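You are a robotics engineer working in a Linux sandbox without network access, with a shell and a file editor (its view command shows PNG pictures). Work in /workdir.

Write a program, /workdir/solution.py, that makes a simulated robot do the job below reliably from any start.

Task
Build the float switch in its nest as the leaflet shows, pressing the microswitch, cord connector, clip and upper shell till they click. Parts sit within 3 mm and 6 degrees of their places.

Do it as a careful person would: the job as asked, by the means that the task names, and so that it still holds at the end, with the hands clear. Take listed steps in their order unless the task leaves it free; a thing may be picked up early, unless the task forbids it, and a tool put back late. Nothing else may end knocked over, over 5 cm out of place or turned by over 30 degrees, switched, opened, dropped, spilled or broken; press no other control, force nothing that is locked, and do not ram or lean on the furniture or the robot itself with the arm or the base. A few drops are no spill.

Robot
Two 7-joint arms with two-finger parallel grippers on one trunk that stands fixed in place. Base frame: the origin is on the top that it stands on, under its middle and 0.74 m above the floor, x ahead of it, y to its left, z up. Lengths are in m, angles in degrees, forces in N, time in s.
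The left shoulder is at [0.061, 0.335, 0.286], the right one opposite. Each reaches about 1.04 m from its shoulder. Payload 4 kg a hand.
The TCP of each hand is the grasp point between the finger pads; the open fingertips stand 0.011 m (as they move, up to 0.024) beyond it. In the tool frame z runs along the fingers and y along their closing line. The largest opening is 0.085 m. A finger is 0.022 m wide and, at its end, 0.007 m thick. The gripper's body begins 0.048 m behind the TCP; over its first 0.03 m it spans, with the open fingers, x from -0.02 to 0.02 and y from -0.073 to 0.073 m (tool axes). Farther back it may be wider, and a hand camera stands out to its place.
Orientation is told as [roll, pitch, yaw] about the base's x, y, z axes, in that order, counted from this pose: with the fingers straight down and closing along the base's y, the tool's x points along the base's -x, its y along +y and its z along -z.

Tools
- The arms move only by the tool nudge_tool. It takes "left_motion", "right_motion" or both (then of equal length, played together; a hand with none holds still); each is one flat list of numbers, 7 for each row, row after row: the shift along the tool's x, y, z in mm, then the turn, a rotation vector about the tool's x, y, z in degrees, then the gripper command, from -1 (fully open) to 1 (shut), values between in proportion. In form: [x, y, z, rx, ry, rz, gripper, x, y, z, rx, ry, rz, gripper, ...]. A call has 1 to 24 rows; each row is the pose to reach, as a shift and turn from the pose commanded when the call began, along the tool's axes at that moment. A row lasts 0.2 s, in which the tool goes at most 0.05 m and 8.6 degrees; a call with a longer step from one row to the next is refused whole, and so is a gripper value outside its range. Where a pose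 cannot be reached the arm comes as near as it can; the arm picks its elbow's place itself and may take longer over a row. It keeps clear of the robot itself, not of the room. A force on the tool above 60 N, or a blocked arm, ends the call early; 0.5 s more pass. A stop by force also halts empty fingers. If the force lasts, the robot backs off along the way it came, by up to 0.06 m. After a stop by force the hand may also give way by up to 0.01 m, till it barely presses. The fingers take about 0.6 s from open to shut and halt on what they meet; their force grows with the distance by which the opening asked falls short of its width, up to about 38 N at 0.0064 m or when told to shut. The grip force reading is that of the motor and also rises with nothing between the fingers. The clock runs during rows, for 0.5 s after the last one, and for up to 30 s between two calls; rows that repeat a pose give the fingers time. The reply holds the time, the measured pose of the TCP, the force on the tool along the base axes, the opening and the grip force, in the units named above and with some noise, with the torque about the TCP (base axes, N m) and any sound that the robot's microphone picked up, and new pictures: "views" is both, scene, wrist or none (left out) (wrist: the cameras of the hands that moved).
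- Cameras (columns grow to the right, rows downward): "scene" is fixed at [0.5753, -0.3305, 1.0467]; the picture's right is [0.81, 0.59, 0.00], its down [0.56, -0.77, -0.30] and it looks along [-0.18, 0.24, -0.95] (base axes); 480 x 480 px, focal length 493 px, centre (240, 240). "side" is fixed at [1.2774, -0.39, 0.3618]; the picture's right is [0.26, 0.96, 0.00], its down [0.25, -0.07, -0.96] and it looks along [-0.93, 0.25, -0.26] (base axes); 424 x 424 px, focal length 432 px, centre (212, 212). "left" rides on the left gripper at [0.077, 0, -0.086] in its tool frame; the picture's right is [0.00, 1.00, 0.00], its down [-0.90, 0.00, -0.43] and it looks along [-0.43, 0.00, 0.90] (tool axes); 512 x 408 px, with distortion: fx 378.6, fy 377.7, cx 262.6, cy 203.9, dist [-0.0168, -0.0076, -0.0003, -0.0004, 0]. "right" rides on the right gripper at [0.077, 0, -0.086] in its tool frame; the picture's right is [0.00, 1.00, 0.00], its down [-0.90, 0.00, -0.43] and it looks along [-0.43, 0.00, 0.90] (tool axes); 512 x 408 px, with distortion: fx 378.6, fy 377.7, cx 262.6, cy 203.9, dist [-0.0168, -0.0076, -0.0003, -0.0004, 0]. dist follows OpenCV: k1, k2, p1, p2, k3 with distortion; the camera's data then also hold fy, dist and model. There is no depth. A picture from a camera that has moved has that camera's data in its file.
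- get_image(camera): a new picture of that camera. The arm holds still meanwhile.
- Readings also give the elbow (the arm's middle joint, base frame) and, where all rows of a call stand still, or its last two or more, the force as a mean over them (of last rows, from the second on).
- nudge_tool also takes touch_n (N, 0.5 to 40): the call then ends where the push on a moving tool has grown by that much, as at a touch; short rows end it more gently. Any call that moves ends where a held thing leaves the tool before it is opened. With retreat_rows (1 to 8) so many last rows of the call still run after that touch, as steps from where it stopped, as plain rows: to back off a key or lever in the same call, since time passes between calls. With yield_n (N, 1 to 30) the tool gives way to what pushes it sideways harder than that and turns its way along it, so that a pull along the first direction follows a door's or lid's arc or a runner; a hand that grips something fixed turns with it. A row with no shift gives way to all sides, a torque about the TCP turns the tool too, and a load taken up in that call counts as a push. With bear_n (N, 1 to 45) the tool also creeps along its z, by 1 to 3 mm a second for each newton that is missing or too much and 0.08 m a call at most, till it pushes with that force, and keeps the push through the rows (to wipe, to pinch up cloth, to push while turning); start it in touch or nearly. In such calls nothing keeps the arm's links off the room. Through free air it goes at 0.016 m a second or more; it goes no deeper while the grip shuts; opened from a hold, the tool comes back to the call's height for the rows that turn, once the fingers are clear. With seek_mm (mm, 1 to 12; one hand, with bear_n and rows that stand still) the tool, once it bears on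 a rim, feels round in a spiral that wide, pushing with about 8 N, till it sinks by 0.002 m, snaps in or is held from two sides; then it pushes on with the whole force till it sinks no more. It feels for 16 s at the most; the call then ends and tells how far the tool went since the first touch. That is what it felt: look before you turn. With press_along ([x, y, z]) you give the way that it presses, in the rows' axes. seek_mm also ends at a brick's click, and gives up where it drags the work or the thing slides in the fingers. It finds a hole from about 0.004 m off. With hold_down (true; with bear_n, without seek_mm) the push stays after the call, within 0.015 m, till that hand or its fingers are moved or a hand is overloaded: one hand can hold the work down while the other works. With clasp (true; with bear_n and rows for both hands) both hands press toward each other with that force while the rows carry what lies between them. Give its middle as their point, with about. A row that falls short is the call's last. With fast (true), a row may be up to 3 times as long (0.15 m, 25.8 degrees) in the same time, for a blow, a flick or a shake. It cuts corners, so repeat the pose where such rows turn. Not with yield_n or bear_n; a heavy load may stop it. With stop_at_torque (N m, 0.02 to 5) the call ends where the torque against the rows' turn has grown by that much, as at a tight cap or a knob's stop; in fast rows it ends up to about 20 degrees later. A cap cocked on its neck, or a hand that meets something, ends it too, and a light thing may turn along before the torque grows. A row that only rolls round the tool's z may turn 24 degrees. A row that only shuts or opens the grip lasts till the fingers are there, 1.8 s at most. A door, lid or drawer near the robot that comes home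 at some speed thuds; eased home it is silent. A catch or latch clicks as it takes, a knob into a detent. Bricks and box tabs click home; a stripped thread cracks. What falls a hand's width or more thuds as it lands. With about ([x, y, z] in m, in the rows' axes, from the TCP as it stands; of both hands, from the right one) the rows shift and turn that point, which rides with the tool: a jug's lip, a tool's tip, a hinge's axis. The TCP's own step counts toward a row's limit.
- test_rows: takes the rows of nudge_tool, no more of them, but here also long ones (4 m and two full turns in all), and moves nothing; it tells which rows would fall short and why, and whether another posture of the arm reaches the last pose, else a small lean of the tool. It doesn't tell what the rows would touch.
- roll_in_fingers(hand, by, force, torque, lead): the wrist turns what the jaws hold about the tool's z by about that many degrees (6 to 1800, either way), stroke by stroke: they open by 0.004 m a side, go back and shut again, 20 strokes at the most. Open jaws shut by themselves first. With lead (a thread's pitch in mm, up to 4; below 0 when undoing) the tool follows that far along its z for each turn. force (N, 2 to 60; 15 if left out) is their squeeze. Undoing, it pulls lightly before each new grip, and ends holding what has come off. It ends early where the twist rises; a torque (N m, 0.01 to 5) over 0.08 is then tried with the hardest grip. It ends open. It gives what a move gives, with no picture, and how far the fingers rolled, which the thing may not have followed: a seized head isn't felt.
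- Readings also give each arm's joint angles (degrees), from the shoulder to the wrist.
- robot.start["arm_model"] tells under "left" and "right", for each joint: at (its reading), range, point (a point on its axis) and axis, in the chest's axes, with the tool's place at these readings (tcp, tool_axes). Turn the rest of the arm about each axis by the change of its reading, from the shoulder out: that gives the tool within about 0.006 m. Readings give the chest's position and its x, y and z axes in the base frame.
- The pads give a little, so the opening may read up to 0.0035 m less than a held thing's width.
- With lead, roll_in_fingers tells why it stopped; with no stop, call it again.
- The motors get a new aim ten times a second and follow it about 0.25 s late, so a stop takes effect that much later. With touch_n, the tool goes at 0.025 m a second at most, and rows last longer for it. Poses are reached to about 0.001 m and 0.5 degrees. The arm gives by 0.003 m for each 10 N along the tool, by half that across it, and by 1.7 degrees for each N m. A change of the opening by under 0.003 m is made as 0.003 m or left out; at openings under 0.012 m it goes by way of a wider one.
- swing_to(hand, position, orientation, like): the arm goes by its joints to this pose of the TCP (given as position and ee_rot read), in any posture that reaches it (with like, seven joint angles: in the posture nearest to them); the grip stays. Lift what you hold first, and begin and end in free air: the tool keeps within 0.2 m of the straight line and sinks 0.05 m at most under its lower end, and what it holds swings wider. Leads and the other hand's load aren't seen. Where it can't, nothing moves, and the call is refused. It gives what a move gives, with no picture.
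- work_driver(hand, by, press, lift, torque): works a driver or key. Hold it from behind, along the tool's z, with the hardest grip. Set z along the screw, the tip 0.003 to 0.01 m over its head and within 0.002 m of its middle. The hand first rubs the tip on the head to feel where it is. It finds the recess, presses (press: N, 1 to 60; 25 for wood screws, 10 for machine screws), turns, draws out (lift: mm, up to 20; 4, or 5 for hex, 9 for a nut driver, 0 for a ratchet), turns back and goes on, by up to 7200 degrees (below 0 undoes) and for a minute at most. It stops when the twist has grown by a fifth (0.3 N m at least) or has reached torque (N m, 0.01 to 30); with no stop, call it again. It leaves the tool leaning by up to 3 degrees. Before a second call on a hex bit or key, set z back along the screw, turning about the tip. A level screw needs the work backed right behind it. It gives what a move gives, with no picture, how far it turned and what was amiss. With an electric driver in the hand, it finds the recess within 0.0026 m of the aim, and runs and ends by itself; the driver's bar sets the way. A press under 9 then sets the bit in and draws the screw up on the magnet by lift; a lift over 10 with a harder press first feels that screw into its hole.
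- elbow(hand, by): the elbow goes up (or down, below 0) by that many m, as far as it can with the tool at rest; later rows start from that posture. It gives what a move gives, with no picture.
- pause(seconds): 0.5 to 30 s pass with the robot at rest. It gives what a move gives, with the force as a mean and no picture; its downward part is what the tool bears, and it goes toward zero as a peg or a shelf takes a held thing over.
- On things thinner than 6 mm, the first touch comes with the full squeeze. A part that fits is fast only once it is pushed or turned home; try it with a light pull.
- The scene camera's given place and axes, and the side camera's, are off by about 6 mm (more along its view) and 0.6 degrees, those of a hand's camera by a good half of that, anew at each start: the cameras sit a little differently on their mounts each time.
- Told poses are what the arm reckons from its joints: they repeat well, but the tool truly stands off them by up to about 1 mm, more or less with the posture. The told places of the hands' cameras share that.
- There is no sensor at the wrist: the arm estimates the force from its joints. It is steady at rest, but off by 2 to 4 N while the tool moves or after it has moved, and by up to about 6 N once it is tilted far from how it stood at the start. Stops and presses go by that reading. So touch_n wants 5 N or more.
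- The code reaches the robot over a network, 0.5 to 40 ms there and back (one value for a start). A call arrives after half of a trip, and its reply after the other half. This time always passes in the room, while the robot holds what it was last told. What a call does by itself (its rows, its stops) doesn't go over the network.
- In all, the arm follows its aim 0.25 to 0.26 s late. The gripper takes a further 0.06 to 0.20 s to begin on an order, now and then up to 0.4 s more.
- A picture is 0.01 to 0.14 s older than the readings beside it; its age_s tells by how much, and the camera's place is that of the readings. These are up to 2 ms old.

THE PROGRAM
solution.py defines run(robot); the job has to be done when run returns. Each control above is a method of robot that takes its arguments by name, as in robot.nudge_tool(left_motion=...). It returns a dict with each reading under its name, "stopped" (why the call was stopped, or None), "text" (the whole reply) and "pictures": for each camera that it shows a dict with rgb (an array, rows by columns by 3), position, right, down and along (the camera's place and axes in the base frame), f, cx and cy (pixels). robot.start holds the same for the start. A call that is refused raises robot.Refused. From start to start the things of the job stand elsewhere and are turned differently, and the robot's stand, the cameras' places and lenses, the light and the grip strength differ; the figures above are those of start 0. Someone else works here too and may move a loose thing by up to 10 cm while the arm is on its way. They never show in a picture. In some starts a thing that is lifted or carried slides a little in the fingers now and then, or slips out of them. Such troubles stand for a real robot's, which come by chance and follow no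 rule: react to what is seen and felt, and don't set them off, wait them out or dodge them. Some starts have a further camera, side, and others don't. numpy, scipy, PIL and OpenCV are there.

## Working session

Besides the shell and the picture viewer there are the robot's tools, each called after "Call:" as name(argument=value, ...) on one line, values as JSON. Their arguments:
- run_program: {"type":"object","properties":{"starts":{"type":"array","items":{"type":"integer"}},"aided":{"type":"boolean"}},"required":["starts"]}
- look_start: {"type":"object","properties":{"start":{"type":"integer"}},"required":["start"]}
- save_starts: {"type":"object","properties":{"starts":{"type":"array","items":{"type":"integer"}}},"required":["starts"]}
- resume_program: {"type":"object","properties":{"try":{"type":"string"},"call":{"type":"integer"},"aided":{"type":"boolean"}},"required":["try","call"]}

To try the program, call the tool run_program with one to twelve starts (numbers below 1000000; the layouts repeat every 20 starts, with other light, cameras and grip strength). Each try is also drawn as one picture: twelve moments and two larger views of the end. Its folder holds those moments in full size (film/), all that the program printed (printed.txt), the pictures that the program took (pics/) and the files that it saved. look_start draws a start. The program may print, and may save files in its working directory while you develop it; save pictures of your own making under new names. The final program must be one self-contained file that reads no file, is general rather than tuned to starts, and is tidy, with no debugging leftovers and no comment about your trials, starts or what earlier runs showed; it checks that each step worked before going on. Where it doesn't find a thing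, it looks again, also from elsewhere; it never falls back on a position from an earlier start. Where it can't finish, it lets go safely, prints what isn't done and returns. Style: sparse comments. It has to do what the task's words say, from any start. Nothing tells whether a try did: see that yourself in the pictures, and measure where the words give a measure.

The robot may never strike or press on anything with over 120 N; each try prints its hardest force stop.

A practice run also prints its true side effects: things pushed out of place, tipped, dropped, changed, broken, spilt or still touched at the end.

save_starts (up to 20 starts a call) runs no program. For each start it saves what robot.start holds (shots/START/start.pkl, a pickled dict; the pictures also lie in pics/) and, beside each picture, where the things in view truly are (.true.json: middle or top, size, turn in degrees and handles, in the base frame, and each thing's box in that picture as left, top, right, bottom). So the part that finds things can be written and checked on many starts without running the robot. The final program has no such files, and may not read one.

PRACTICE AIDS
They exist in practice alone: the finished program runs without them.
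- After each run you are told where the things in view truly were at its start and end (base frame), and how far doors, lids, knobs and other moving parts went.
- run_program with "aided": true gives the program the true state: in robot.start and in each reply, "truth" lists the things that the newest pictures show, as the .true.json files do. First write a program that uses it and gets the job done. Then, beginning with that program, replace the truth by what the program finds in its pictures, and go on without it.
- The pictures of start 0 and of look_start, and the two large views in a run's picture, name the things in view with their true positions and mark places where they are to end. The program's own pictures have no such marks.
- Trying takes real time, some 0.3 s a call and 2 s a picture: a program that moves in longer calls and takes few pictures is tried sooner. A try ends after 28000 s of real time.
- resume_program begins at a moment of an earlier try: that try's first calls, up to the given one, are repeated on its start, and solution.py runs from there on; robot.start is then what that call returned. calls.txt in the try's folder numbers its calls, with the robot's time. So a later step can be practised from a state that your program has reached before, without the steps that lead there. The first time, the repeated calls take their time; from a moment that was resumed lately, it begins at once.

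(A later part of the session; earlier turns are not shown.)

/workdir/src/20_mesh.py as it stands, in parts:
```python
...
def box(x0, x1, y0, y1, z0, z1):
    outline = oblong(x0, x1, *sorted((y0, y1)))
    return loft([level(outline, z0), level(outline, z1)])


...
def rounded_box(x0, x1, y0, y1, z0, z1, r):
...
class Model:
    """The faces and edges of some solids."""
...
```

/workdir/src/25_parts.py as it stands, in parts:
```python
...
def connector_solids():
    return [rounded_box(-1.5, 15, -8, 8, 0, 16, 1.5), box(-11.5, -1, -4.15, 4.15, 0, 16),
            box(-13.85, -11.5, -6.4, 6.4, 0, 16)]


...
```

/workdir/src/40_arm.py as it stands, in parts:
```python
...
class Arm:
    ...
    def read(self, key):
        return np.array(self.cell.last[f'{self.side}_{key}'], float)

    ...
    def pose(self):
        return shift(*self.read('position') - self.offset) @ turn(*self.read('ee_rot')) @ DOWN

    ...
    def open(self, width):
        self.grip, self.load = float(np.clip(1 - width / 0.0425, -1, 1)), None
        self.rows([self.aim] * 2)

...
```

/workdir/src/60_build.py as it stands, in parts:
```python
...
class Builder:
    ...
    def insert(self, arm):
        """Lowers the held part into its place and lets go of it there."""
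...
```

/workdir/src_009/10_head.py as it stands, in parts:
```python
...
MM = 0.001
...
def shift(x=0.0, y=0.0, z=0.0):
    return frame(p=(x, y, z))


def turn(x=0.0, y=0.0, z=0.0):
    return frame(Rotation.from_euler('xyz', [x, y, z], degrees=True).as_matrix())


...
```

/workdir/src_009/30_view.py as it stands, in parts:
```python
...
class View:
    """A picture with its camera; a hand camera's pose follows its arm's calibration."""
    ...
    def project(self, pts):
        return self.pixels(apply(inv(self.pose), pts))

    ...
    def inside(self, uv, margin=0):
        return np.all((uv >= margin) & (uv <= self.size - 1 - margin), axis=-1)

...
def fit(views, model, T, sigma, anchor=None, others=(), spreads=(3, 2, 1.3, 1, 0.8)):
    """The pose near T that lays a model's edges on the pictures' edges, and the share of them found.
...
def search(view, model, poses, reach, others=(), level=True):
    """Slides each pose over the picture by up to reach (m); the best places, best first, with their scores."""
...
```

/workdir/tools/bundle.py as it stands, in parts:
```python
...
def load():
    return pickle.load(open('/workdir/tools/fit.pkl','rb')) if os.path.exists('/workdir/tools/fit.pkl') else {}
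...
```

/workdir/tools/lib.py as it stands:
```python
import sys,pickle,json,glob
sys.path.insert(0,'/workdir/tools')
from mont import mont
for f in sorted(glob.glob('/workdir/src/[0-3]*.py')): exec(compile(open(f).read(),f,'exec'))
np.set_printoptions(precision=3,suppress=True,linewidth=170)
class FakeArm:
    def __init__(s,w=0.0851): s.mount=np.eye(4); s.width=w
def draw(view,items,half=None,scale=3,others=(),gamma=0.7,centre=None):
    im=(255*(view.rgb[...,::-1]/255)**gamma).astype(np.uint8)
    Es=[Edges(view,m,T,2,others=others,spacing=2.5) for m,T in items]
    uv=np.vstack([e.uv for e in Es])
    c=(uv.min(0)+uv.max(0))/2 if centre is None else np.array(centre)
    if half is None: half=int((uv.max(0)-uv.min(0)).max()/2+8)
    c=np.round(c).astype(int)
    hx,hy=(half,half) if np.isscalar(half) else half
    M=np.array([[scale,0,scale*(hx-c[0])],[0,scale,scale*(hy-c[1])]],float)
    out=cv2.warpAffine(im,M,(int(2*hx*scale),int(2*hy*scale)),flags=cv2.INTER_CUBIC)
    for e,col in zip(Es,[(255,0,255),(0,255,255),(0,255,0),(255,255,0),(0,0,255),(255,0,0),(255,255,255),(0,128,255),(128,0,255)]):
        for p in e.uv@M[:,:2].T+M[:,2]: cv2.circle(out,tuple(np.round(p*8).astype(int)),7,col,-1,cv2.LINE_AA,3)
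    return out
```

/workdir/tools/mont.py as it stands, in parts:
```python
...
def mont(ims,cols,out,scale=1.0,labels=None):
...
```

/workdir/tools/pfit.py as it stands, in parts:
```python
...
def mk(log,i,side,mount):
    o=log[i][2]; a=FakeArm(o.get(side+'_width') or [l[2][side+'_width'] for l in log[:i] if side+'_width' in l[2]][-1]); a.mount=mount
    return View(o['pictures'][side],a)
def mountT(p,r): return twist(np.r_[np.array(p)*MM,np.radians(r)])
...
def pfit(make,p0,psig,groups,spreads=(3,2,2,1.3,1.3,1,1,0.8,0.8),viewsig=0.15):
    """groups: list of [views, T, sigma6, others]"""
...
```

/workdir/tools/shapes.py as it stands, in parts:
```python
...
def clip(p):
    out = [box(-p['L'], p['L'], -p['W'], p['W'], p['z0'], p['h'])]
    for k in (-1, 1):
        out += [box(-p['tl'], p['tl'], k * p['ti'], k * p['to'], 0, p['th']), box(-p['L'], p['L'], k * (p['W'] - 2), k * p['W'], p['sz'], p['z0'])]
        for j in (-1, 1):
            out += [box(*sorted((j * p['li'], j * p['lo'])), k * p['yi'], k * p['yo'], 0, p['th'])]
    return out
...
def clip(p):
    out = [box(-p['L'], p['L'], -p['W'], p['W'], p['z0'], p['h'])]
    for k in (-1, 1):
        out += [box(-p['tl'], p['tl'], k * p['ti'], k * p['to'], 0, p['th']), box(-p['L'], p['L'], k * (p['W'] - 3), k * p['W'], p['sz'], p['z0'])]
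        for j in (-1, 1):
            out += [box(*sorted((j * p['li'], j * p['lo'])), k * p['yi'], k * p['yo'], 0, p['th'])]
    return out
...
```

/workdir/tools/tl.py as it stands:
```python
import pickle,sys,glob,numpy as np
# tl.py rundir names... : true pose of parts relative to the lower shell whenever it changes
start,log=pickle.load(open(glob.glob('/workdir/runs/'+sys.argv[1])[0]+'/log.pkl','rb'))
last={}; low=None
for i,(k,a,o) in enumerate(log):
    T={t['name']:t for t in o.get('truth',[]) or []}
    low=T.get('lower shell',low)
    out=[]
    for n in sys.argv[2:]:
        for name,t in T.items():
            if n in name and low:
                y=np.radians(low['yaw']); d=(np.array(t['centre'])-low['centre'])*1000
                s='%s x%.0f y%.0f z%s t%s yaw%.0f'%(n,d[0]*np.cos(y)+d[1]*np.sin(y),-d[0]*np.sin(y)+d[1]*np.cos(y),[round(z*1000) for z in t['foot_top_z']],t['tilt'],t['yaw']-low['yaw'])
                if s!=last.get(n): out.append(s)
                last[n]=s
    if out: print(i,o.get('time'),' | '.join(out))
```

```bash
cd /workdir; ls runs/014_start2/pics | head -100 | tr '\n' ' '; grep -n "" runs/014_start2/printed.txt | sed -n 30,110p | cut -c1-200; python3 tools/tl.py 014_start2 connector switch | head -40
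```

```text
000_left.json 000_left.png 000_right.json 000_right.png 000_scene.json 000_scene.png 000_side.json 000_side.png 006_scene.json 006_scene.png 010_left.json 010_left.png 012_left.json 012_left.png 014_left.json 014_left.png 016_left.json 016_left.png 017_left.json 017_left.png 020_left.json 020_left.png 024_left.json 024_left.png 026_left.json 026_left.png 030_left.json 030_left.png 032_left.json 032_left.png 035_left.json 035_left.png 037_left.json 037_left.png 041_left.json 041_left.png 044_left.json 044_left.png 048_left.json 048_left.png 050_left.json 050_left.png 052_left.json 052_left.png 056_left.json 056_left.png 058_left.json 058_left.png 060_left.json 060_left.png 063_left.json 063_left.png 066_left.json 066_left.png 070_left.json 070_left.png 082_left.json 082_left.png 086_left.json 086_left.png 090_left.json 090_left.png 092_left.json 092_left.png 096_left.json 096_left.png 098_left.json 098_left.png 101_left.json 101_left.png 103_left.json 103_left.png 107_left.json 107_left.png 109_left.json 109_left.png 111_left.json 111_left.png 115_left.json 115_left.png 117_left.json 117_left.png 119_left.json 119_left.png 123_left.json 123_left.png 125_left.json 125_left.png 127_left.json 127_left.png 131_left.json 131_left.png 133_left.json 133_left.png 135_left.json 135_left.png 139_left.json 139_left.png 143_left.json 143_left.png 30:down (-0.4 -0.1 0.4 | 0.1 0.0 0.3) [-0.4  0.1  6.8] proud 0.478
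31:nest moved (-0.9 -0.2 -0.2 | -0.0 -0.0 0.0) 0.90 / lower shell (0.5 0.1 0.1 | -0.0 0.0 0.2) 0.81
32:built lower shell (0.6 0.1 0.4 | -0.2 -0.1 0.2) 0.825 TRUE c(0.1 -0.9 9.6) yaw 0 tilt 0 z [0.008, 0.025]
33:===== microswitch 47.1 37
34:recognise microswitch 0.861 (274.7 -52.9 -0.0 | 0.0 0.0 0.3)
35:grasp (0, 0) True [('right', 0.73), ('left', 1.08), ('right', 1.19), ('left', 0.19)]
36:track (274.5 -52.7 -0.1 | 0.0 0.0 0.0) 0.869
37:track (274.2 -53.0 -0.3 | 0.0 0.0 0.2) 0.831
38:gripped (274.3 -52.5 -0.4 | 0.1 0.0 0.1) 0.723 width 0.028 in hand (-0.1 0.1 0.2 | -0.0 0.1 -0.1)
39:in hand (-1.0 0.0 -1.2 | 0.0 1.1 0.0) kept 0.776 free 0.806 0.028
40:in hand (-1.0 0.0 -1.3 | 0.0 0.0 0.0) kept 0.7 free 0.767 0.028
41:nest moved (0.3 0.1 0.3 | 0.0 -0.0 -0.1) 0.81 / lower shell (0.6 0.1 0.0 | 0.0 0.0 0.2) 0.81
42:hover error (-0.4 0.1 42.2 | 0.1 0.1 -0.0)
43:in hand (-0.9 0.0 -1.2 | 0.0 0.8 0.1) kept 0.757 free 0.802 0.028
44:nest moved (0.1 0.2 -0.1 | -0.0 0.0 0.0) 0.75 / lower shell (0.5 0.2 0.0 | -0.0 0.0 0.2) 0.72
45:hover error (0.2 0.1 9.7 | 0.1 0.1 -0.1)
46:in hand (-0.6 -0.0 -0.8 | 0.0 0.4 0.2) kept 0.785 free 0.802 0.028
47:down (0.2 -0.5 1.5 | 0.1 0.1 0.1) [-2.   0.7  8.5] proud 1.53
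48:nest moved (-0.2 0.1 0.1 | -0.0 0.0 -0.0) 0.80 / lower shell (0.6 0.1 0.0 | -0.0 0.0 0.2) 0.74
49:built microswitch (0.2 -0.2 1.3 | 0.2 0.9 0.0) 0.841 TRUE c(21.9 -1.2 17.3) yaw 0 tilt 0 z [0.019, 0.03]
50:   [nudge_tool t=73.3] stopped in row 10 (left hand): the force on the tool changed by as much as was asked; the commanded pose now lies on the row's line, as far along as the tool got
51:press touch (-0.1 -0.3 -1.0 | 0.1 0.0 0.0)
52:bear 15 [-2.8  2.6 15.8] (0.0 -0.1 -0.8 | -0.2 0.3 0.1)
53:bear 25 [-4.8  4.2 25.9] (0.0 0.0 -0.7 | -0.4 0.5 0.1)
54:bear 35 [-8.5  6.6 38.1] (0.0 0.1 -0.6 | -0.5 0.5 0.1)
55:   [nudge_tool t=80.1] heard: snap
56:bear 45 [-9.6  8.  47.5] (-0.7 -0.5 0.6 | -0.5 0.7 0.1)
57:nest moved (-0.1 0.0 -0.0 | -0.0 0.0 0.1) 0.80 / lower shell (-0.0 0.4 0.0 | -0.0 0.0 0.1) 0.70
58:built microswitch (0.1 0.1 0.1 | 0.2 -0.3 0.3) 0.738 TRUE c(21.0 -0.3 15.3) yaw 0 tilt 0 z [0.018, 0.029]
59:===== cord connector 82.7 69
60:recognise cord connector 0.452 (524.0 43.1 -0.0 | -0.0 -0.0 -56.9)
61:recognise steel ball 0.464 (564.5 46.4 -0.1 | -0.0 0.0 0.8)
62:grasp (0, 0) True [('right', 1.8), ('left', 3.11), ('right', 2.55), ('left', 1.59)]
63:track (523.9 42.3 -0.1 | -0.0 -0.0 -57.9) 0.681
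64:track (524.1 42.6 -0.3 | 0.0 -0.0 -57.7) 0.59
65:gripped (524.2 42.7 -0.3 | 0.0 -0.0 -57.9) 0.613 width 0.016 in hand (0.1 -0.0 0.0 | -0.0 -0.0 0.1)
66:in hand (0.5 -0.0 0.5 | -0.0 -3.0 0.0) kept 0.679 free 0.742 0.016
67:in hand (0.4 -0.0 0.3 | -0.0 -2.9 -0.1) kept 0.668 free 0.729 0.016
68:nest moved (0.2 -0.2 0.2 | -0.0 0.0 -0.0) 0.76 / lower shell (-0.2 0.5 -0.0 | 0.0 -0.0 0.2) 0.70
69:hover error (-0.1 0.0 46.1 | 0.0 0.1 -0.2)
70:in hand (0.5 0.0 0.6 | -0.0 -2.8 -0.0) kept 0.623 free 0.736 0.016
71:nest moved (-0.0 0.1 0.1 | -0.0 0.0 0.0) 0.74 / lower shell (-0.6 0.4 0.0 | 0.0 0.0 0.3) 0.50
72:hover error (-0.2 0.3 17.6 | 0.0 0.0 -0.3)
73:   [nudge_tool t=106.9] stopped in row 18 (left hand): the force on the tool changed by as much as was asked; the commanded pose now lies on the row's line, as far along as the tool got
74:in hand (0.1 0.0 0.2 | -0.0 -2.2 0.0) kept 0.636 free 0.736 0.016
75:down (-0.3 0.4 3.1 | -0.0 0.2 -0.2) [ 2.2 -1.4  2.3] proud 3.144
76:in hand (0.7 -0.0 0.7 | -0.0 -3.2 0.1) kept 0.646 free 0.748 0.016
77:nest moved (0.2 -0.0 -0.3 | -0.0 0.0 -0.0) 0.74 / lower shell (-0.3 0.8 0.0 | -0.0 0.0 0.1) 0.59
78:hover error (-0.5 -0.4 20.4 | 0.0 0.0 -0.1)
79:in hand (0.5 -0.0 0.5 | -0.0 -2.7 -0.0) kept 0.648 free 0.755 0.016
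80:nest moved (-0.1 -0.2 0.4 | 0.0 0.0 0.0) 0.78 / lower shell (-0.2 0.8 -0.0 | 0.0 -0.0 0.1) 0.54
81:hover error (0.8 -0.3 16.7 | -0.0 -0.4 -0.1)
82:   [nudge_tool t=113.2] stopped in row 14 (left hand): the force on the tool changed by as much as was asked; the commanded pose now lies on the row's line, as far along as the tool got
83:in hand (0.2 0.0 0.3 | -0.0 -2.4 0.0) kept 0.631 free 0.744 0.016
84:down (0.6 -0.1 7.6 | 0.1 -0.3 -0.0) [ 0.4 -1.1  2. ] proud 7.681
85:in hand (0.6 -0.0 0.6 | -0.0 -3.0 0.0) kept 0.637 free 0.732 0.016
86:nest moved (-0.1 0.1 -0.3 | -0.0 0.0 -0.0) 0.66 / lower shell (-0.3 0.9 -0.0 | 0.0 -0.0 0.0) 0.48
87:hover error (2.2 -0.3 20.6 | 0.1 -0.4 -0.0)
88:in hand (0.6 -0.0 0.7 | -0.0 -2.8 0.1) kept 0.633 free 0.733 0.016
89:nest moved (0.1 -0.1 0.0 | -0.0 0.0 0.0) 0.73 / lower shell (-0.5 0.9 0.0 | 0.0 0.0 0.1) 0.56
90:hover error (0.2 -0.7 17.5 | 0.0 0.1 -0.0)
91:   [nudge_tool t=120.4] stopped in row 18 (left hand): the force on the tool changed by as much as was asked; the commanded pose now lies on the row's line, as far along as the tool got
92:in hand (-0.1 0.0 0.1 | 0.0 -2.0 0.1) kept 0.597 free 0.699 0.016
93:down (0.3 -0.7 3.4 | 0.1 0.2 0.0) [ 0.5 -0.7  2.6] proud 3.433
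94:in hand (0.7 -0.0 0.8 | -0.0 -2.7 0.0) kept 0.65 free 0.745 0.016
95:nest moved (0.1 0.4 0.0 | -0.0 0.0 0.0) 0.76 / lower shell (-0.1 0.9 -0.0 | 0.0 -0.0 0.1) 0.55
96:hover error (-0.6 -0.5 20.1 | 0.0 0.1 -0.1)
97:in hand (0.5 0.0 0.6 | -0.0 -2.7 -0.0) kept 0.634 free 0.747 0.016
98:nest moved (-0.3 -0.1 -0.3 | -0.0 0.0 -0.1) 0.76 / lower shell (-0.2 1.0 -0.0 | 0.0 -0.0 0.1) 0.45
99:hover error (-0.9 0.8 16.8 | 0.0 0.1 -0.0)
100:   [nudge_tool t=126.8] stopped in row 14 (left hand): the force on the tool changed by as much as was asked; the commanded pose now lies on the row's line, as far along as the tool got
101:in hand (0.1 0.0 0.3 | -0.0 -1.9 -0.0) kept 0.619 free 0.719 0.016
102:down (-0.2 0.7 8.2 | 0.1 0.2 0.0) [ 1.2 -1.1  1.7] proud 8.275
103:in hand (0.7 0.0 0.9 | 0.0 -2.5 0.0) kept 0.607 free 0.715 0.016
104:nest moved (0.2 0.1 0.2 | -0.0 0.0 0.0) 0.75 / lower shell (-0.1 0.9 -0.0 | 0.0 -0.0 0.1) 0.49
105:hover error (-0.8 2.1 19.8 | -0.1 -0.1 -0.1)
106:in hand (0.6 -0.0 0.7 | -0.0 -2.9 0.0) kept 0.625 free 0.726 0.016
107:nest moved (0.2 -0.2 -0.0 | -0.0 0.0 -0.0) 0.73 / lower shell (-0.3 0.9 -0.0 | 0.0 -0.0 0.1) 0.54
108:hover error (-0.2 -0.4 16.8 | -0.1 -0.1 -0.1)
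109:   [nudge_tool t=133.9] stopped in row 18 (left hand): the force on the tool changed by as much as was asked; the commanded pose now lies on the row's line, as far along as the tool got
110:in hand (-0.1 0.0 0.1 | 0.0 -2.0 0.1) kept 0.596 free 0.697 0.016
0 1.4 connector x-159 y169 z[0, 16] t0 yaw34 | switch x-55 y-79 z[0, 11] t0 yaw92
23 32.1 connector x-156 y171 z[0, 16] t0 yaw33 | switch x-57 y-78 z[0, 11] t0 yaw91
25 33.4 connector x-156 y170 z[0, 16] t0 yaw33 | switch x-57 y-79 z[0, 11] t0 yaw91
27 38.2 connector x20 y90 z[0, 16] t0 yaw-58 | switch x-231 y-5 z[0, 11] t0 yaw0
29 39.7 connector x20 y91 z[0, 16] t0 yaw-58 | switch x-231 y-4 z[0, 11] t0 yaw0
32 44.3 connector x21 y91 z[0, 16] t0 yaw-58 | switch x-230 y-4 z[0, 11] t0 yaw0
45 56.2 switch x-230 y-3 z[0, 11] t0 yaw0
47 57.5 switch x-231 y-4 z[51, 62] t0 yaw0
49 60.0 switch x22 y0 z[60, 71] t0 yaw0
51 61.2 switch x22 y0 z[28, 38] t0 yaw0
54 65.8 switch x23 y0 z[19, 30] t0 yaw0
56 67.4 switch x22 y0 z[19, 30] t0 yaw0
62 75.0 switch x23 y0 z[19, 30] t0 yaw0
64 78.4 switch x23 y-1 z[19, 30] t0 yaw0
65 80.1 switch x22 y0 z[18, 29] t0 yaw0
66 81.2 connector x22 y91 z[0, 16] t0 yaw-58 | switch x22 y1 z[18, 29] t0 yaw0
80 96.5 connector x23 y91 z[56, 72] t0 yaw-58
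82 100.4 connector x57 y1 z[60, 76] t0 yaw0
84 101.6 connector x57 y1 z[32, 48] t0 yaw0
87 106.9 connector x57 y1 z[17, 34] t0 yaw0 | switch x22 y0 z[18, 29] t0 yaw0
89 107.8 connector x58 y-0 z[34, 51] t0 yaw-1 | switch x23 y-0 z[18, 29] t0 yaw0
91 108.9 connector x59 y-0 z[31, 47] t0 yaw-1
94 113.2 connector x59 y-0 z[22, 38] t0 yaw-1
96 114.2 connector x59 y-0 z[35, 51] t0 yaw-1
98 115.2 connector x57 y-1 z[32, 48] t0 yaw-1
101 120.4 connector x57 y-1 z[17, 34] t0 yaw-1
103 121.4 connector x57 y0 z[34, 50] t0 yaw-1
105 122.4 connector x56 y2 z[31, 47] t0 yaw-1
107 123.4 connector x57 y1 z[31, 47] t0 yaw-1
108 126.8 connector x57 y1 z[22, 38] t0 yaw-1
110 127.7 connector x57 y1 z[34, 50] t0 yaw-1
112 128.8 connector x57 y-1 z[31, 47] t0 yaw-1
115 133.9 connector x56 y-1 z[18, 34] t0 yaw-1 | switch x22 y-0 z[18, 29] t0 yaw0
117 134.8 connector x57 y-1 z[34, 50] t0 yaw-1
118 136.1 connector x56 y-1 z[57, 74] t0 yaw-1
119 137.4 connector x135 y54 z[61, 77] t0 yaw-1
121 142.2 connector x135 y54 z[0, 16] t0 yaw-1
122 143.3 connector x136 y54 z[0, 16] t0 yaw-1
132 152.3 connector x135 y54 z[0, 16] t0 yaw-1
134 153.6 connector x136 y54 z[56, 72] t0 yaw-1
```

```bash
cd /workdir; cat tools/mont.py tools/pfit.py tools/x_side.py; ls runs/*/ | head -60; cat shots/0/pics/*scene*.true.json | head -c 2500
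```

```text
import sys,cv2,numpy as np
def mont(ims,cols,out,scale=1.0,labels=None):
    ims=[cv2.resize(i,None,fx=scale,fy=scale,interpolation=cv2.INTER_CUBIC if scale>1 else cv2.INTER_AREA) if scale!=1 else i.copy() for i in ims]
    h=max(i.shape[0] for i in ims); w=max(i.shape[1] for i in ims)
    rows=(len(ims)+cols-1)//cols
    M=np.zeros((rows*h,cols*w,3),np.uint8)
    for k,i in enumerate(ims):
        if i.ndim==2: i=cv2.cvtColor(i,cv2.COLOR_GRAY2BGR)
        if labels: cv2.putText(i,str(labels[k]),(3,14),0,0.5,(0,255,255),1)
        M[k//cols*h:k//cols*h+i.shape[0],k%cols*w:k%cols*w+i.shape[1]]=i
    cv2.imwrite(out,M)
if __name__=='__main__':
    out,cols,scale=sys.argv[1],int(sys.argv[2]),float(sys.argv[3])
    fs=sys.argv[4:]
    mont([cv2.imread(f) for f in fs],cols,out,scale,[f.replace('/pics','')[-28:] for f in fs])
exec(open('/workdir/tools/lib.py').read())
def load_run(n): return pickle.load(open(glob.glob('/workdir/runs/%03d_*'%n)[0]+'/log.pkl','rb'))
def mk(log,i,side,mount):
    o=log[i][2]; a=FakeArm(o.get(side+'_width') or [l[2][side+'_width'] for l in log[:i] if side+'_width' in l[2]][-1]); a.mount=mount
    return View(o['pictures'][side],a)
def mountT(p,r): return twist(np.r_[np.array(p)*MM,np.radians(r)])
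def pose_text(T):
    return '(%.2f %.2f %.2f | %.2f %.2f %.2f)' % (*T[:3, 3] * 1000, *Rotation.from_matrix(T[:3, :3]).as_euler('xyz', degrees=True))
class PM(Model):
    def outline(self, eye, spacing):
        a, b = self.vertices[self.edges.T]
        front = np.einsum('eki,ei->ek', self.normals, eye - a) > 0
        live = np.flatnonzero((front[:, 0] != front[:, 1]) | (self.sharp & front.all(1)))
        seen = np.linalg.norm(np.cross(b - a, unit(eye - a))[live], axis=1)
        counts = np.round(seen / spacing + 0.1).astype(int)
        index = np.repeat(live, counts)
        share = np.concatenate([(np.arange(n) + 0.5) / n for n in counts] + [[]])
        pts=a[index] + share[:, None] * (b - a)[index]
        self.last=(index,share,pts)
        return pts, unit(b - a)[index]
def pfit(make,p0,psig,groups,spreads=(3,2,2,1.3,1.3,1,1,0.8,0.8),viewsig=0.15):
    """groups: list of [views, T, sigma6, others]"""
    p0=np.array(p0,float); psig=np.array(psig,float); n=len(p0)
    nv=sum(len(g[0]) for g in groups)
    N=n+6*len(groups)+3*nv; x=np.zeros(N)
    def par(x): return p0+x[:n]*psig
    def pose(x,k,j):
        s=groups[k][2]; sc=np.r_[np.multiply(s[:3],MM),np.radians(s[3:])]
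        o=n+6*len(groups)+3*j
        return shift(*(x[o:o+3]*viewsig*MM if j>=0 else (0,0,0)))@groups[k][1]@twist(x[n+6*k:n+6*k+6]*sc)
    for spread in spreads:
        m=PM(make(par(x))); ms=[np.vstack([v for v,_ in make(par(x+0.01*np.eye(N)[i]))])*MM for i in range(n)]
        H,b=np.eye(N),-x.copy(); j=0; sh=[]
        for k,(views,_,_,others) in enumerate(groups):
            for v in views:
                T=pose(x,k,j); e=Edges(v,m,T,int(2*spread+2),others,spacing=2.5)
                idx,share,pts=m.last
                sel=np.array([np.argmin(np.abs(pts-l).sum(1)) for l in e.local]); idx,share=idx[sel],share[sel][:,None]
                d,w=e.match(spread); sh.append(np.mean(w*np.exp(-.5*(d/.7)**2))); w=w/(1+(d/(.6*spread))**2)**2
                J=np.zeros((N,len(d)))
                for i in range(n):
                    a,bb=ms[i][m.edges[idx].T]
                    J[i]=((v.project(apply(T,a+share*(bb-a)))-e.uv)*e.normal).sum(1)/0.01
                o=n+6*len(groups)+3*j
                for i in list(range(n+6*k,n+6*k+6))+[o,o+1,o+2]:
                    J[i]=e.moved(pose(x+0.01*np.eye(N)[i],k,j))/0.01
                H+=(J*w)@J.T; b+=J@(w*d); j+=1
        x=x+np.linalg.solve(H,b)
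    sd=np.sqrt(np.diag(np.linalg.inv(H)))[:n]*psig
    return par(x),sd,[pose(x,k,-1) for k in range(len(groups))],np.round(sh,2)
def side_views(cell, x, yaws, tilt=42, z=0.025):
    P = apply(cell.nest, (x, 0, z))
    for yaw in yaws:
        for arm in cell.arms:
            T = shift(*P) @ turn(z=heading(cell.nest) + yaw) @ turn(y=-tilt) @ DOWN @ shift(-0.03, 0, -0.045)
            q, cost, rest = cell.reach(arm, [shift(z=0.05) @ T, T], 0.085)
            if q is None: continue
            try:
                cell.bring(arm, q, rest)
                arm.open(0.085)
                arm.line(T, touch_n=10)
                v = arm.look()
                note('side view', yaw, arm.side, v.pose[:3, 3], v.pose[:3, 2], len(cell.robot.log))
                arm.rise(0.06)
                break
            except (Trouble, cell.robot.Refused) as e:
                note('side view failed', yaw, e)
runs/002_start0/:
calls.txt
film
film.png
pics
printed.txt
solution.py

runs/003_start0/:
calls.txt
film
film.png
log.pkl
pics
printed.txt
solution.py

runs/004_start0/:
calls.txt
film
film.png
pics
printed.txt
solution.py

runs/005_start0/:
calls.txt
film
film.png
log.pkl
pics
printed.txt
solution.py

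runs/006_start9/:
calls.txt
film
film.png
log.pkl
pics
printed.txt
solution.py

runs/007_start9/:
calls.txt
film
film.png
pics
printed.txt
solution.py

runs/008_start0/:
calls.txt
film
film.png
pics
printed.txt
solution.py

runs/009_start0/:
{"time_s": 0.0, "things": [{"name": "lower shell", "centre": [0.15, 0.067, 0.009], "size": [0.102, 0.052, 0.017], "yaw": -81.0, "tilt": 0, "foot_top_z": [0.0, 0.017], "box": [176, 117, 207, 157]}, {"name": "ball cage", "centre": [0.26, -0.038, 0.008], "size": [0.046, 0.027, 0.016], "yaw": 13.0, "tilt": 0, "foot_top_z": [0.0, 0.016], "box": [189, 186, 213, 206]}, {"name": "striker", "centre": [0.405, -0.215, 0.01], "size": [0.016, 0.019, 0.02], "yaw": -114.0, "tilt": 0, "foot_top_z": [0.0, 0.02], "box": [202, 290, 211, 301]}, {"name": "steel ball", "centre": [0.501, -0.2, 0.01], "size": [0.019, 0.019, 0.019], "yaw": -26.0, "tilt": 0, "foot_top_z": [0.0, 0.019], "box": [243, 313, 252, 322]}, {"name": "microswitch", "centre": [0.28, -0.171, 0.005], "size": [0.019, 0.028, 0.01], "yaw": 154.0, "tilt": 0, "foot_top_z": [0.0, 0.011], "box": [165, 241, 179, 254]}, {"name": "cord connector", "centre": [0.424, 0.046, 0.008], "size": [0.03, 0.016, 0.016], "yaw": -91.0, "tilt": 0, "foot_top_z": [0.0, 0.016], "box": [276, 200, 289, 215]}, {"name": "cage clip", "centre": [0.721, -0.03, 0.008], "size": [0.052, 0.033, 0.016], "yaw": 28.0, "tilt": 0, "foot_top_z": [0.0, 0.016], "box": [366, 303, 393, 321]}, {"name": "upper shell", "centre": [0.514, -0.35, 0.014], "size": [0.106, 0.057, 0.028], "yaw": -64.0, "tilt": 0, "foot_top_z": [0.0, 0.029], "box": [195, 355, 226, 410]}, {"name": "leaflet", "centre": [0.433, 0.254, 0.133], "size": [0.42, 0.193, 0.265], "yaw": -5.0, "tilt": 0, "foot_top_z": [0.0, 0.265], "box": [241, 0, 475, 227]}]}
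```

```bash
cd /workdir; cat > /tmp/c1.py <<'E'
import sys,pickle,glob,cv2,numpy as np
sys.path.insert(0,'/workdir/tools')
from mont import mont
ims=[];labs=[]
for d in ['013_start0','014_start1','014_start2','014_start3','014_start4','014_start6']:
    start,log=pickle.load(open('/workdir/runs/'+d+'/log.pkl','rb'))
    n=0
    for i,(k,a,o) in enumerate(log):
        if k!='get_image' or a['camera']=='scene': continue
        for t in o.get('truth',[]):
            if t['name']=='cord connector' and t['foot_top_z'][0]<0.001 and t.get('box'):
                l,tp,r,b=t['box']
                if max(r-l,b-tp)>55 and n<4:
                    im=np.asarray(o['pictures'][a['camera']]['rgb'])[...,::-1]
                    cx,cy=(l+r)//2,(tp+b)//2
                    c=cv2.getRectSubPix(np.ascontiguousarray(im),(110,110),(cx,cy))
                    c=np.clip(255*(c/160.)**0.7,0,255).astype(np.uint8)
                    ims.append(c);labs.append(d[-6:]+' %d'%i);n+=1
print(len(ims))
mont(ims[:20],5,'/workdir/view/a.png',3,labs)
E
python3 /tmp/c1.py
```

```text
0Traceback (most recent call last):
  File "/tmp/c1.py", line 20, in <module>
    mont(ims[:20],5,'/workdir/view/a.png',3,labs)
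    ~~~~^^^^^^^^^^^^^^^^^^^^^^^^^^^^^^^^^^^^^^^^^
  File "/workdir/tools/mont.py", line 4, in mont
    h=max(i.shape[0] for i in ims); w=max(i.shape[1] for i in ims)
ValueError: max() iterable argument is empty
```

View /workdir/view/a.png

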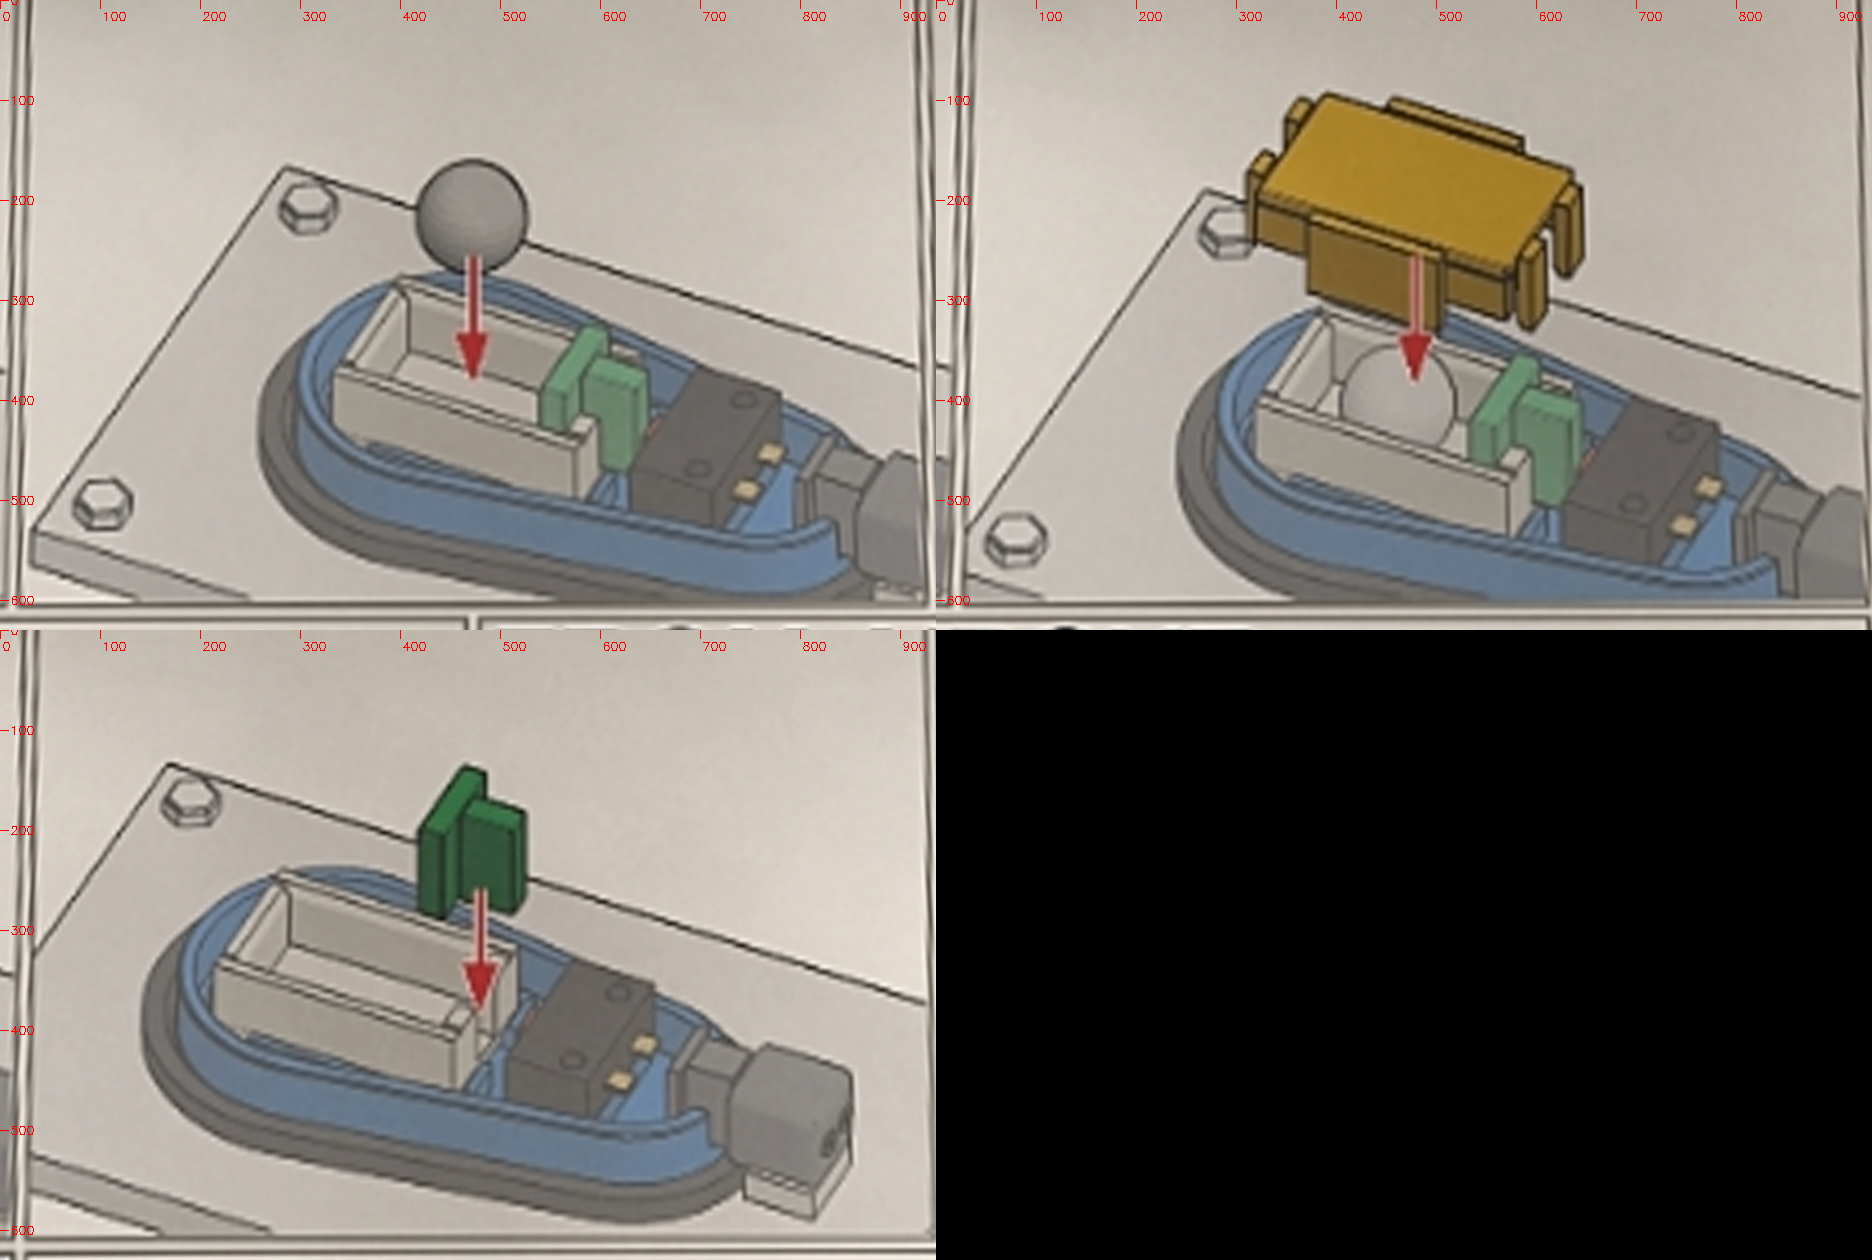

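```bash
cd /workdir; cat > /tmp/c1.py <<'E'
exec(open('/workdir/tools/lib.py').read())
ims=[];labs=[]
for d in ['013_start0','014_start1','014_start2','014_start3','014_start4','014_start6']:
    start,log=pickle.load(open('/workdir/runs/'+d+'/log.pkl','rb'))
    n=0
    for i,(k,a,o) in enumerate(log):
        if k!='get_image' or a['camera']=='scene': continue
        for t in o.get('truth',[]):
            if t['name']=='cord connector' and t['foot_top_z'][0]<0.001:
                v=View(o['pictures'][a['camera']],FakeArm())
                c=np.array(t['centre']); uv=v.project(c[None])[0]
                if np.linalg.norm(v.pose[:3,3]-c)<0.2 and v.inside(uv,30) and n<4:
                    im=np.asarray(o['pictures'][a['camera']]['rgb'])[...,::-1]
                    c=cv2.getRectSubPix(np.ascontiguousarray(im),(110,110),tuple(map(float,uv)))
                    c=np.clip(255*(c/160.)**0.7,0,255).astype(np.uint8)
                    ims.append(c);labs.append(d[-6:]+' %d'%i);n+=1
print(len(ims))
mont(ims[:20],5,'/workdir/view/a.png',3,labs)
E
python3 /tmp/c1.py
```

```text
24
```

View /workdir/view/a.png

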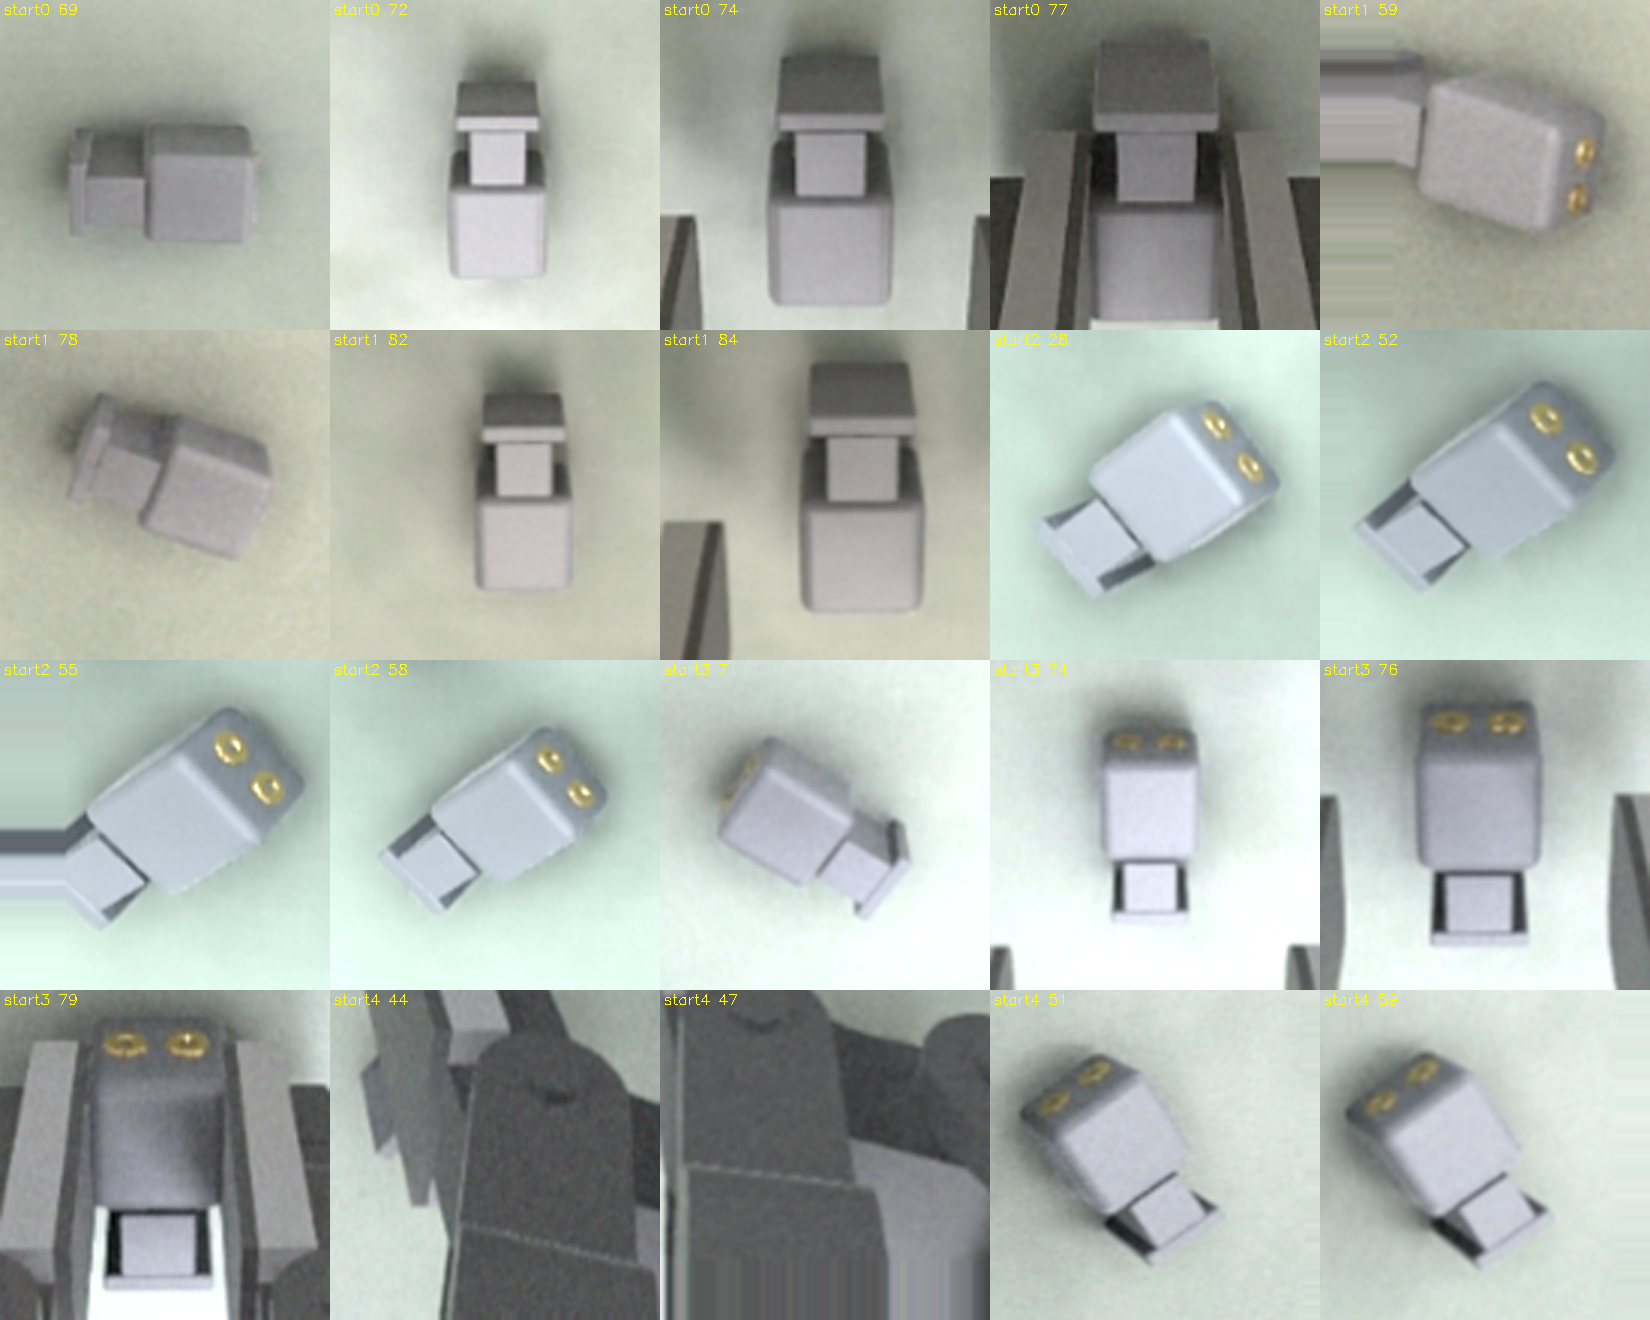

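```bash
cd /workdir; cat >> tools/pfit.py <<'E'

import re
def load_dir(d): return pickle.load(open('/workdir/runs/'+d+'/log.pkl','rb'))
def mounts(d):
    out={}
    for l in open('/workdir/runs/'+d+'/printed.txt'):
        if l.startswith('mount'):
            v=[float(x) for x in re.findall(r'-?\d+\.?\d*(?:e-?\d+)?',l)]
            if v[6]>0.45: out.setdefault(l.split()[1],[]).append(v[:6])
    return {s:mountT(np.median(v[:4],0)[:3],np.median(v[:4],0)[3:]) for s,v in out.items()}
def bench_groups(dirs,name,model,offset,maxd=0.2,minshare=0.45,most=5):
    groups=[]
    for d in dirs:
        start,log=load_dir(d); M=mounts(d); cur={}
        for i,(k,a,o) in enumerate(log):
            if k!='get_image' or a['camera'] not in M: continue
            for t in o.get('truth',[]):
                if t['name']==name and t['foot_top_z'][0]<0.001:
                    v=mk(log,i,a['camera'],M[a['camera']]); c=np.array(t['centre']); uv=v.project(c[None])[0]
                    if np.linalg.norm(v.pose[:3,3]-c)<maxd and v.inside(uv,45):
                        T0=shift(c[0],c[1],0)@turn(z=t['yaw'])@shift(-offset*MM)
                        T0=search(v,model,[T0],0.003)[0][1]
                        T,s=fit([v],model,T0,(2,2,.3,.1,.1,2))
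                        if s>minshare and np.linalg.norm(T[:3,3]-T0[:3,3])<0.003: cur.setdefault((round(c[0]*200),round(c[1]*200),a['camera']),[]).append((v,T,s))
        for key,L in cur.items():
            L=sorted(L,key=lambda x:np.linalg.norm(x[0].pose[:3,3]-x[1][:3,3]))[:most]
            groups.append([[x[0] for x in L],L[0][1],(1,1,0.25,0.1,0.1,1),()])
    return groups
RUNS=['013_start0','014_start1','014_start2','014_start3','014_start4','014_start6']
E
cat > /tmp/c2.py <<'E'
exec(open('/workdir/tools/pfit.py').read())
G=bench_groups(RUNS,'cord connector',Model(connector_solids()),0.8)
print([len(g[0]) for g in G])
def make(p):
    x0,hw,h,r,nw,nz0,nz1,f0,f1,fw,fz0,fz1=p
    return [rounded_box(x0,15,-hw,hw,0,h,r), box(f1,x0+0.5,-nw,nw,nz0,nz1), box(f0,f1,-fw,fw,fz0,fz1)]
p0=[-1.5,8,16,1.5,4.15,0,16,-13.85,-11.5,6.4,0,16]
p,sd,Ts,sh=pfit(make,p0,[1]*12,G)
for n,a,b,c in zip('x0 hw h r nw nz0 nz1 f0 f1 fw fz0 fz1'.split(),p0,p,sd): print(n,a,round(b,2),round(c,2))
print(sh)
m=Model(make(p))
ims=[draw(v,[(m,T)],half=52,scale=3.5) for g,T in zip(G,Ts) for v in g[0][:2]]
mont(ims[:15],5,'/workdir/view/a.png')
E
time python3 /tmp/c2.py
```

```text
[4, 4, 1, 3, 4, 5, 3, 1, 4, 5, 3]
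x0 -1.5 -1.89 0.08
hw 8 7.89 0.02
h 16 16.14 0.18
r 1.5 1.7 0.1
nw 4.15 4.22 0.02
nz0 0 0.04 0.57
nz1 16 16.14 0.12
f0 -13.85 -13.81 0.07
f1 -11.5 -11.66 0.07
fw 6.4 6.33 0.02
fz0 0 0.33 0.17
fz1 16 15.86 0.11
[0.59 0.77 0.74 0.52 0.71 0.76 0.7  0.7  0.49 0.66 0.76 0.68 0.66 0.66 0.65 0.66 0.68 0.64 0.62 0.59 0.72 0.78 0.68 0.74 0.75 0.79 0.78 0.66 0.66 0.72 0.73 0.41 0.53
 0.59 0.5  0.64 0.55]
real	0m6.729s
user	0m7.746s
sys	0m0.546s
```

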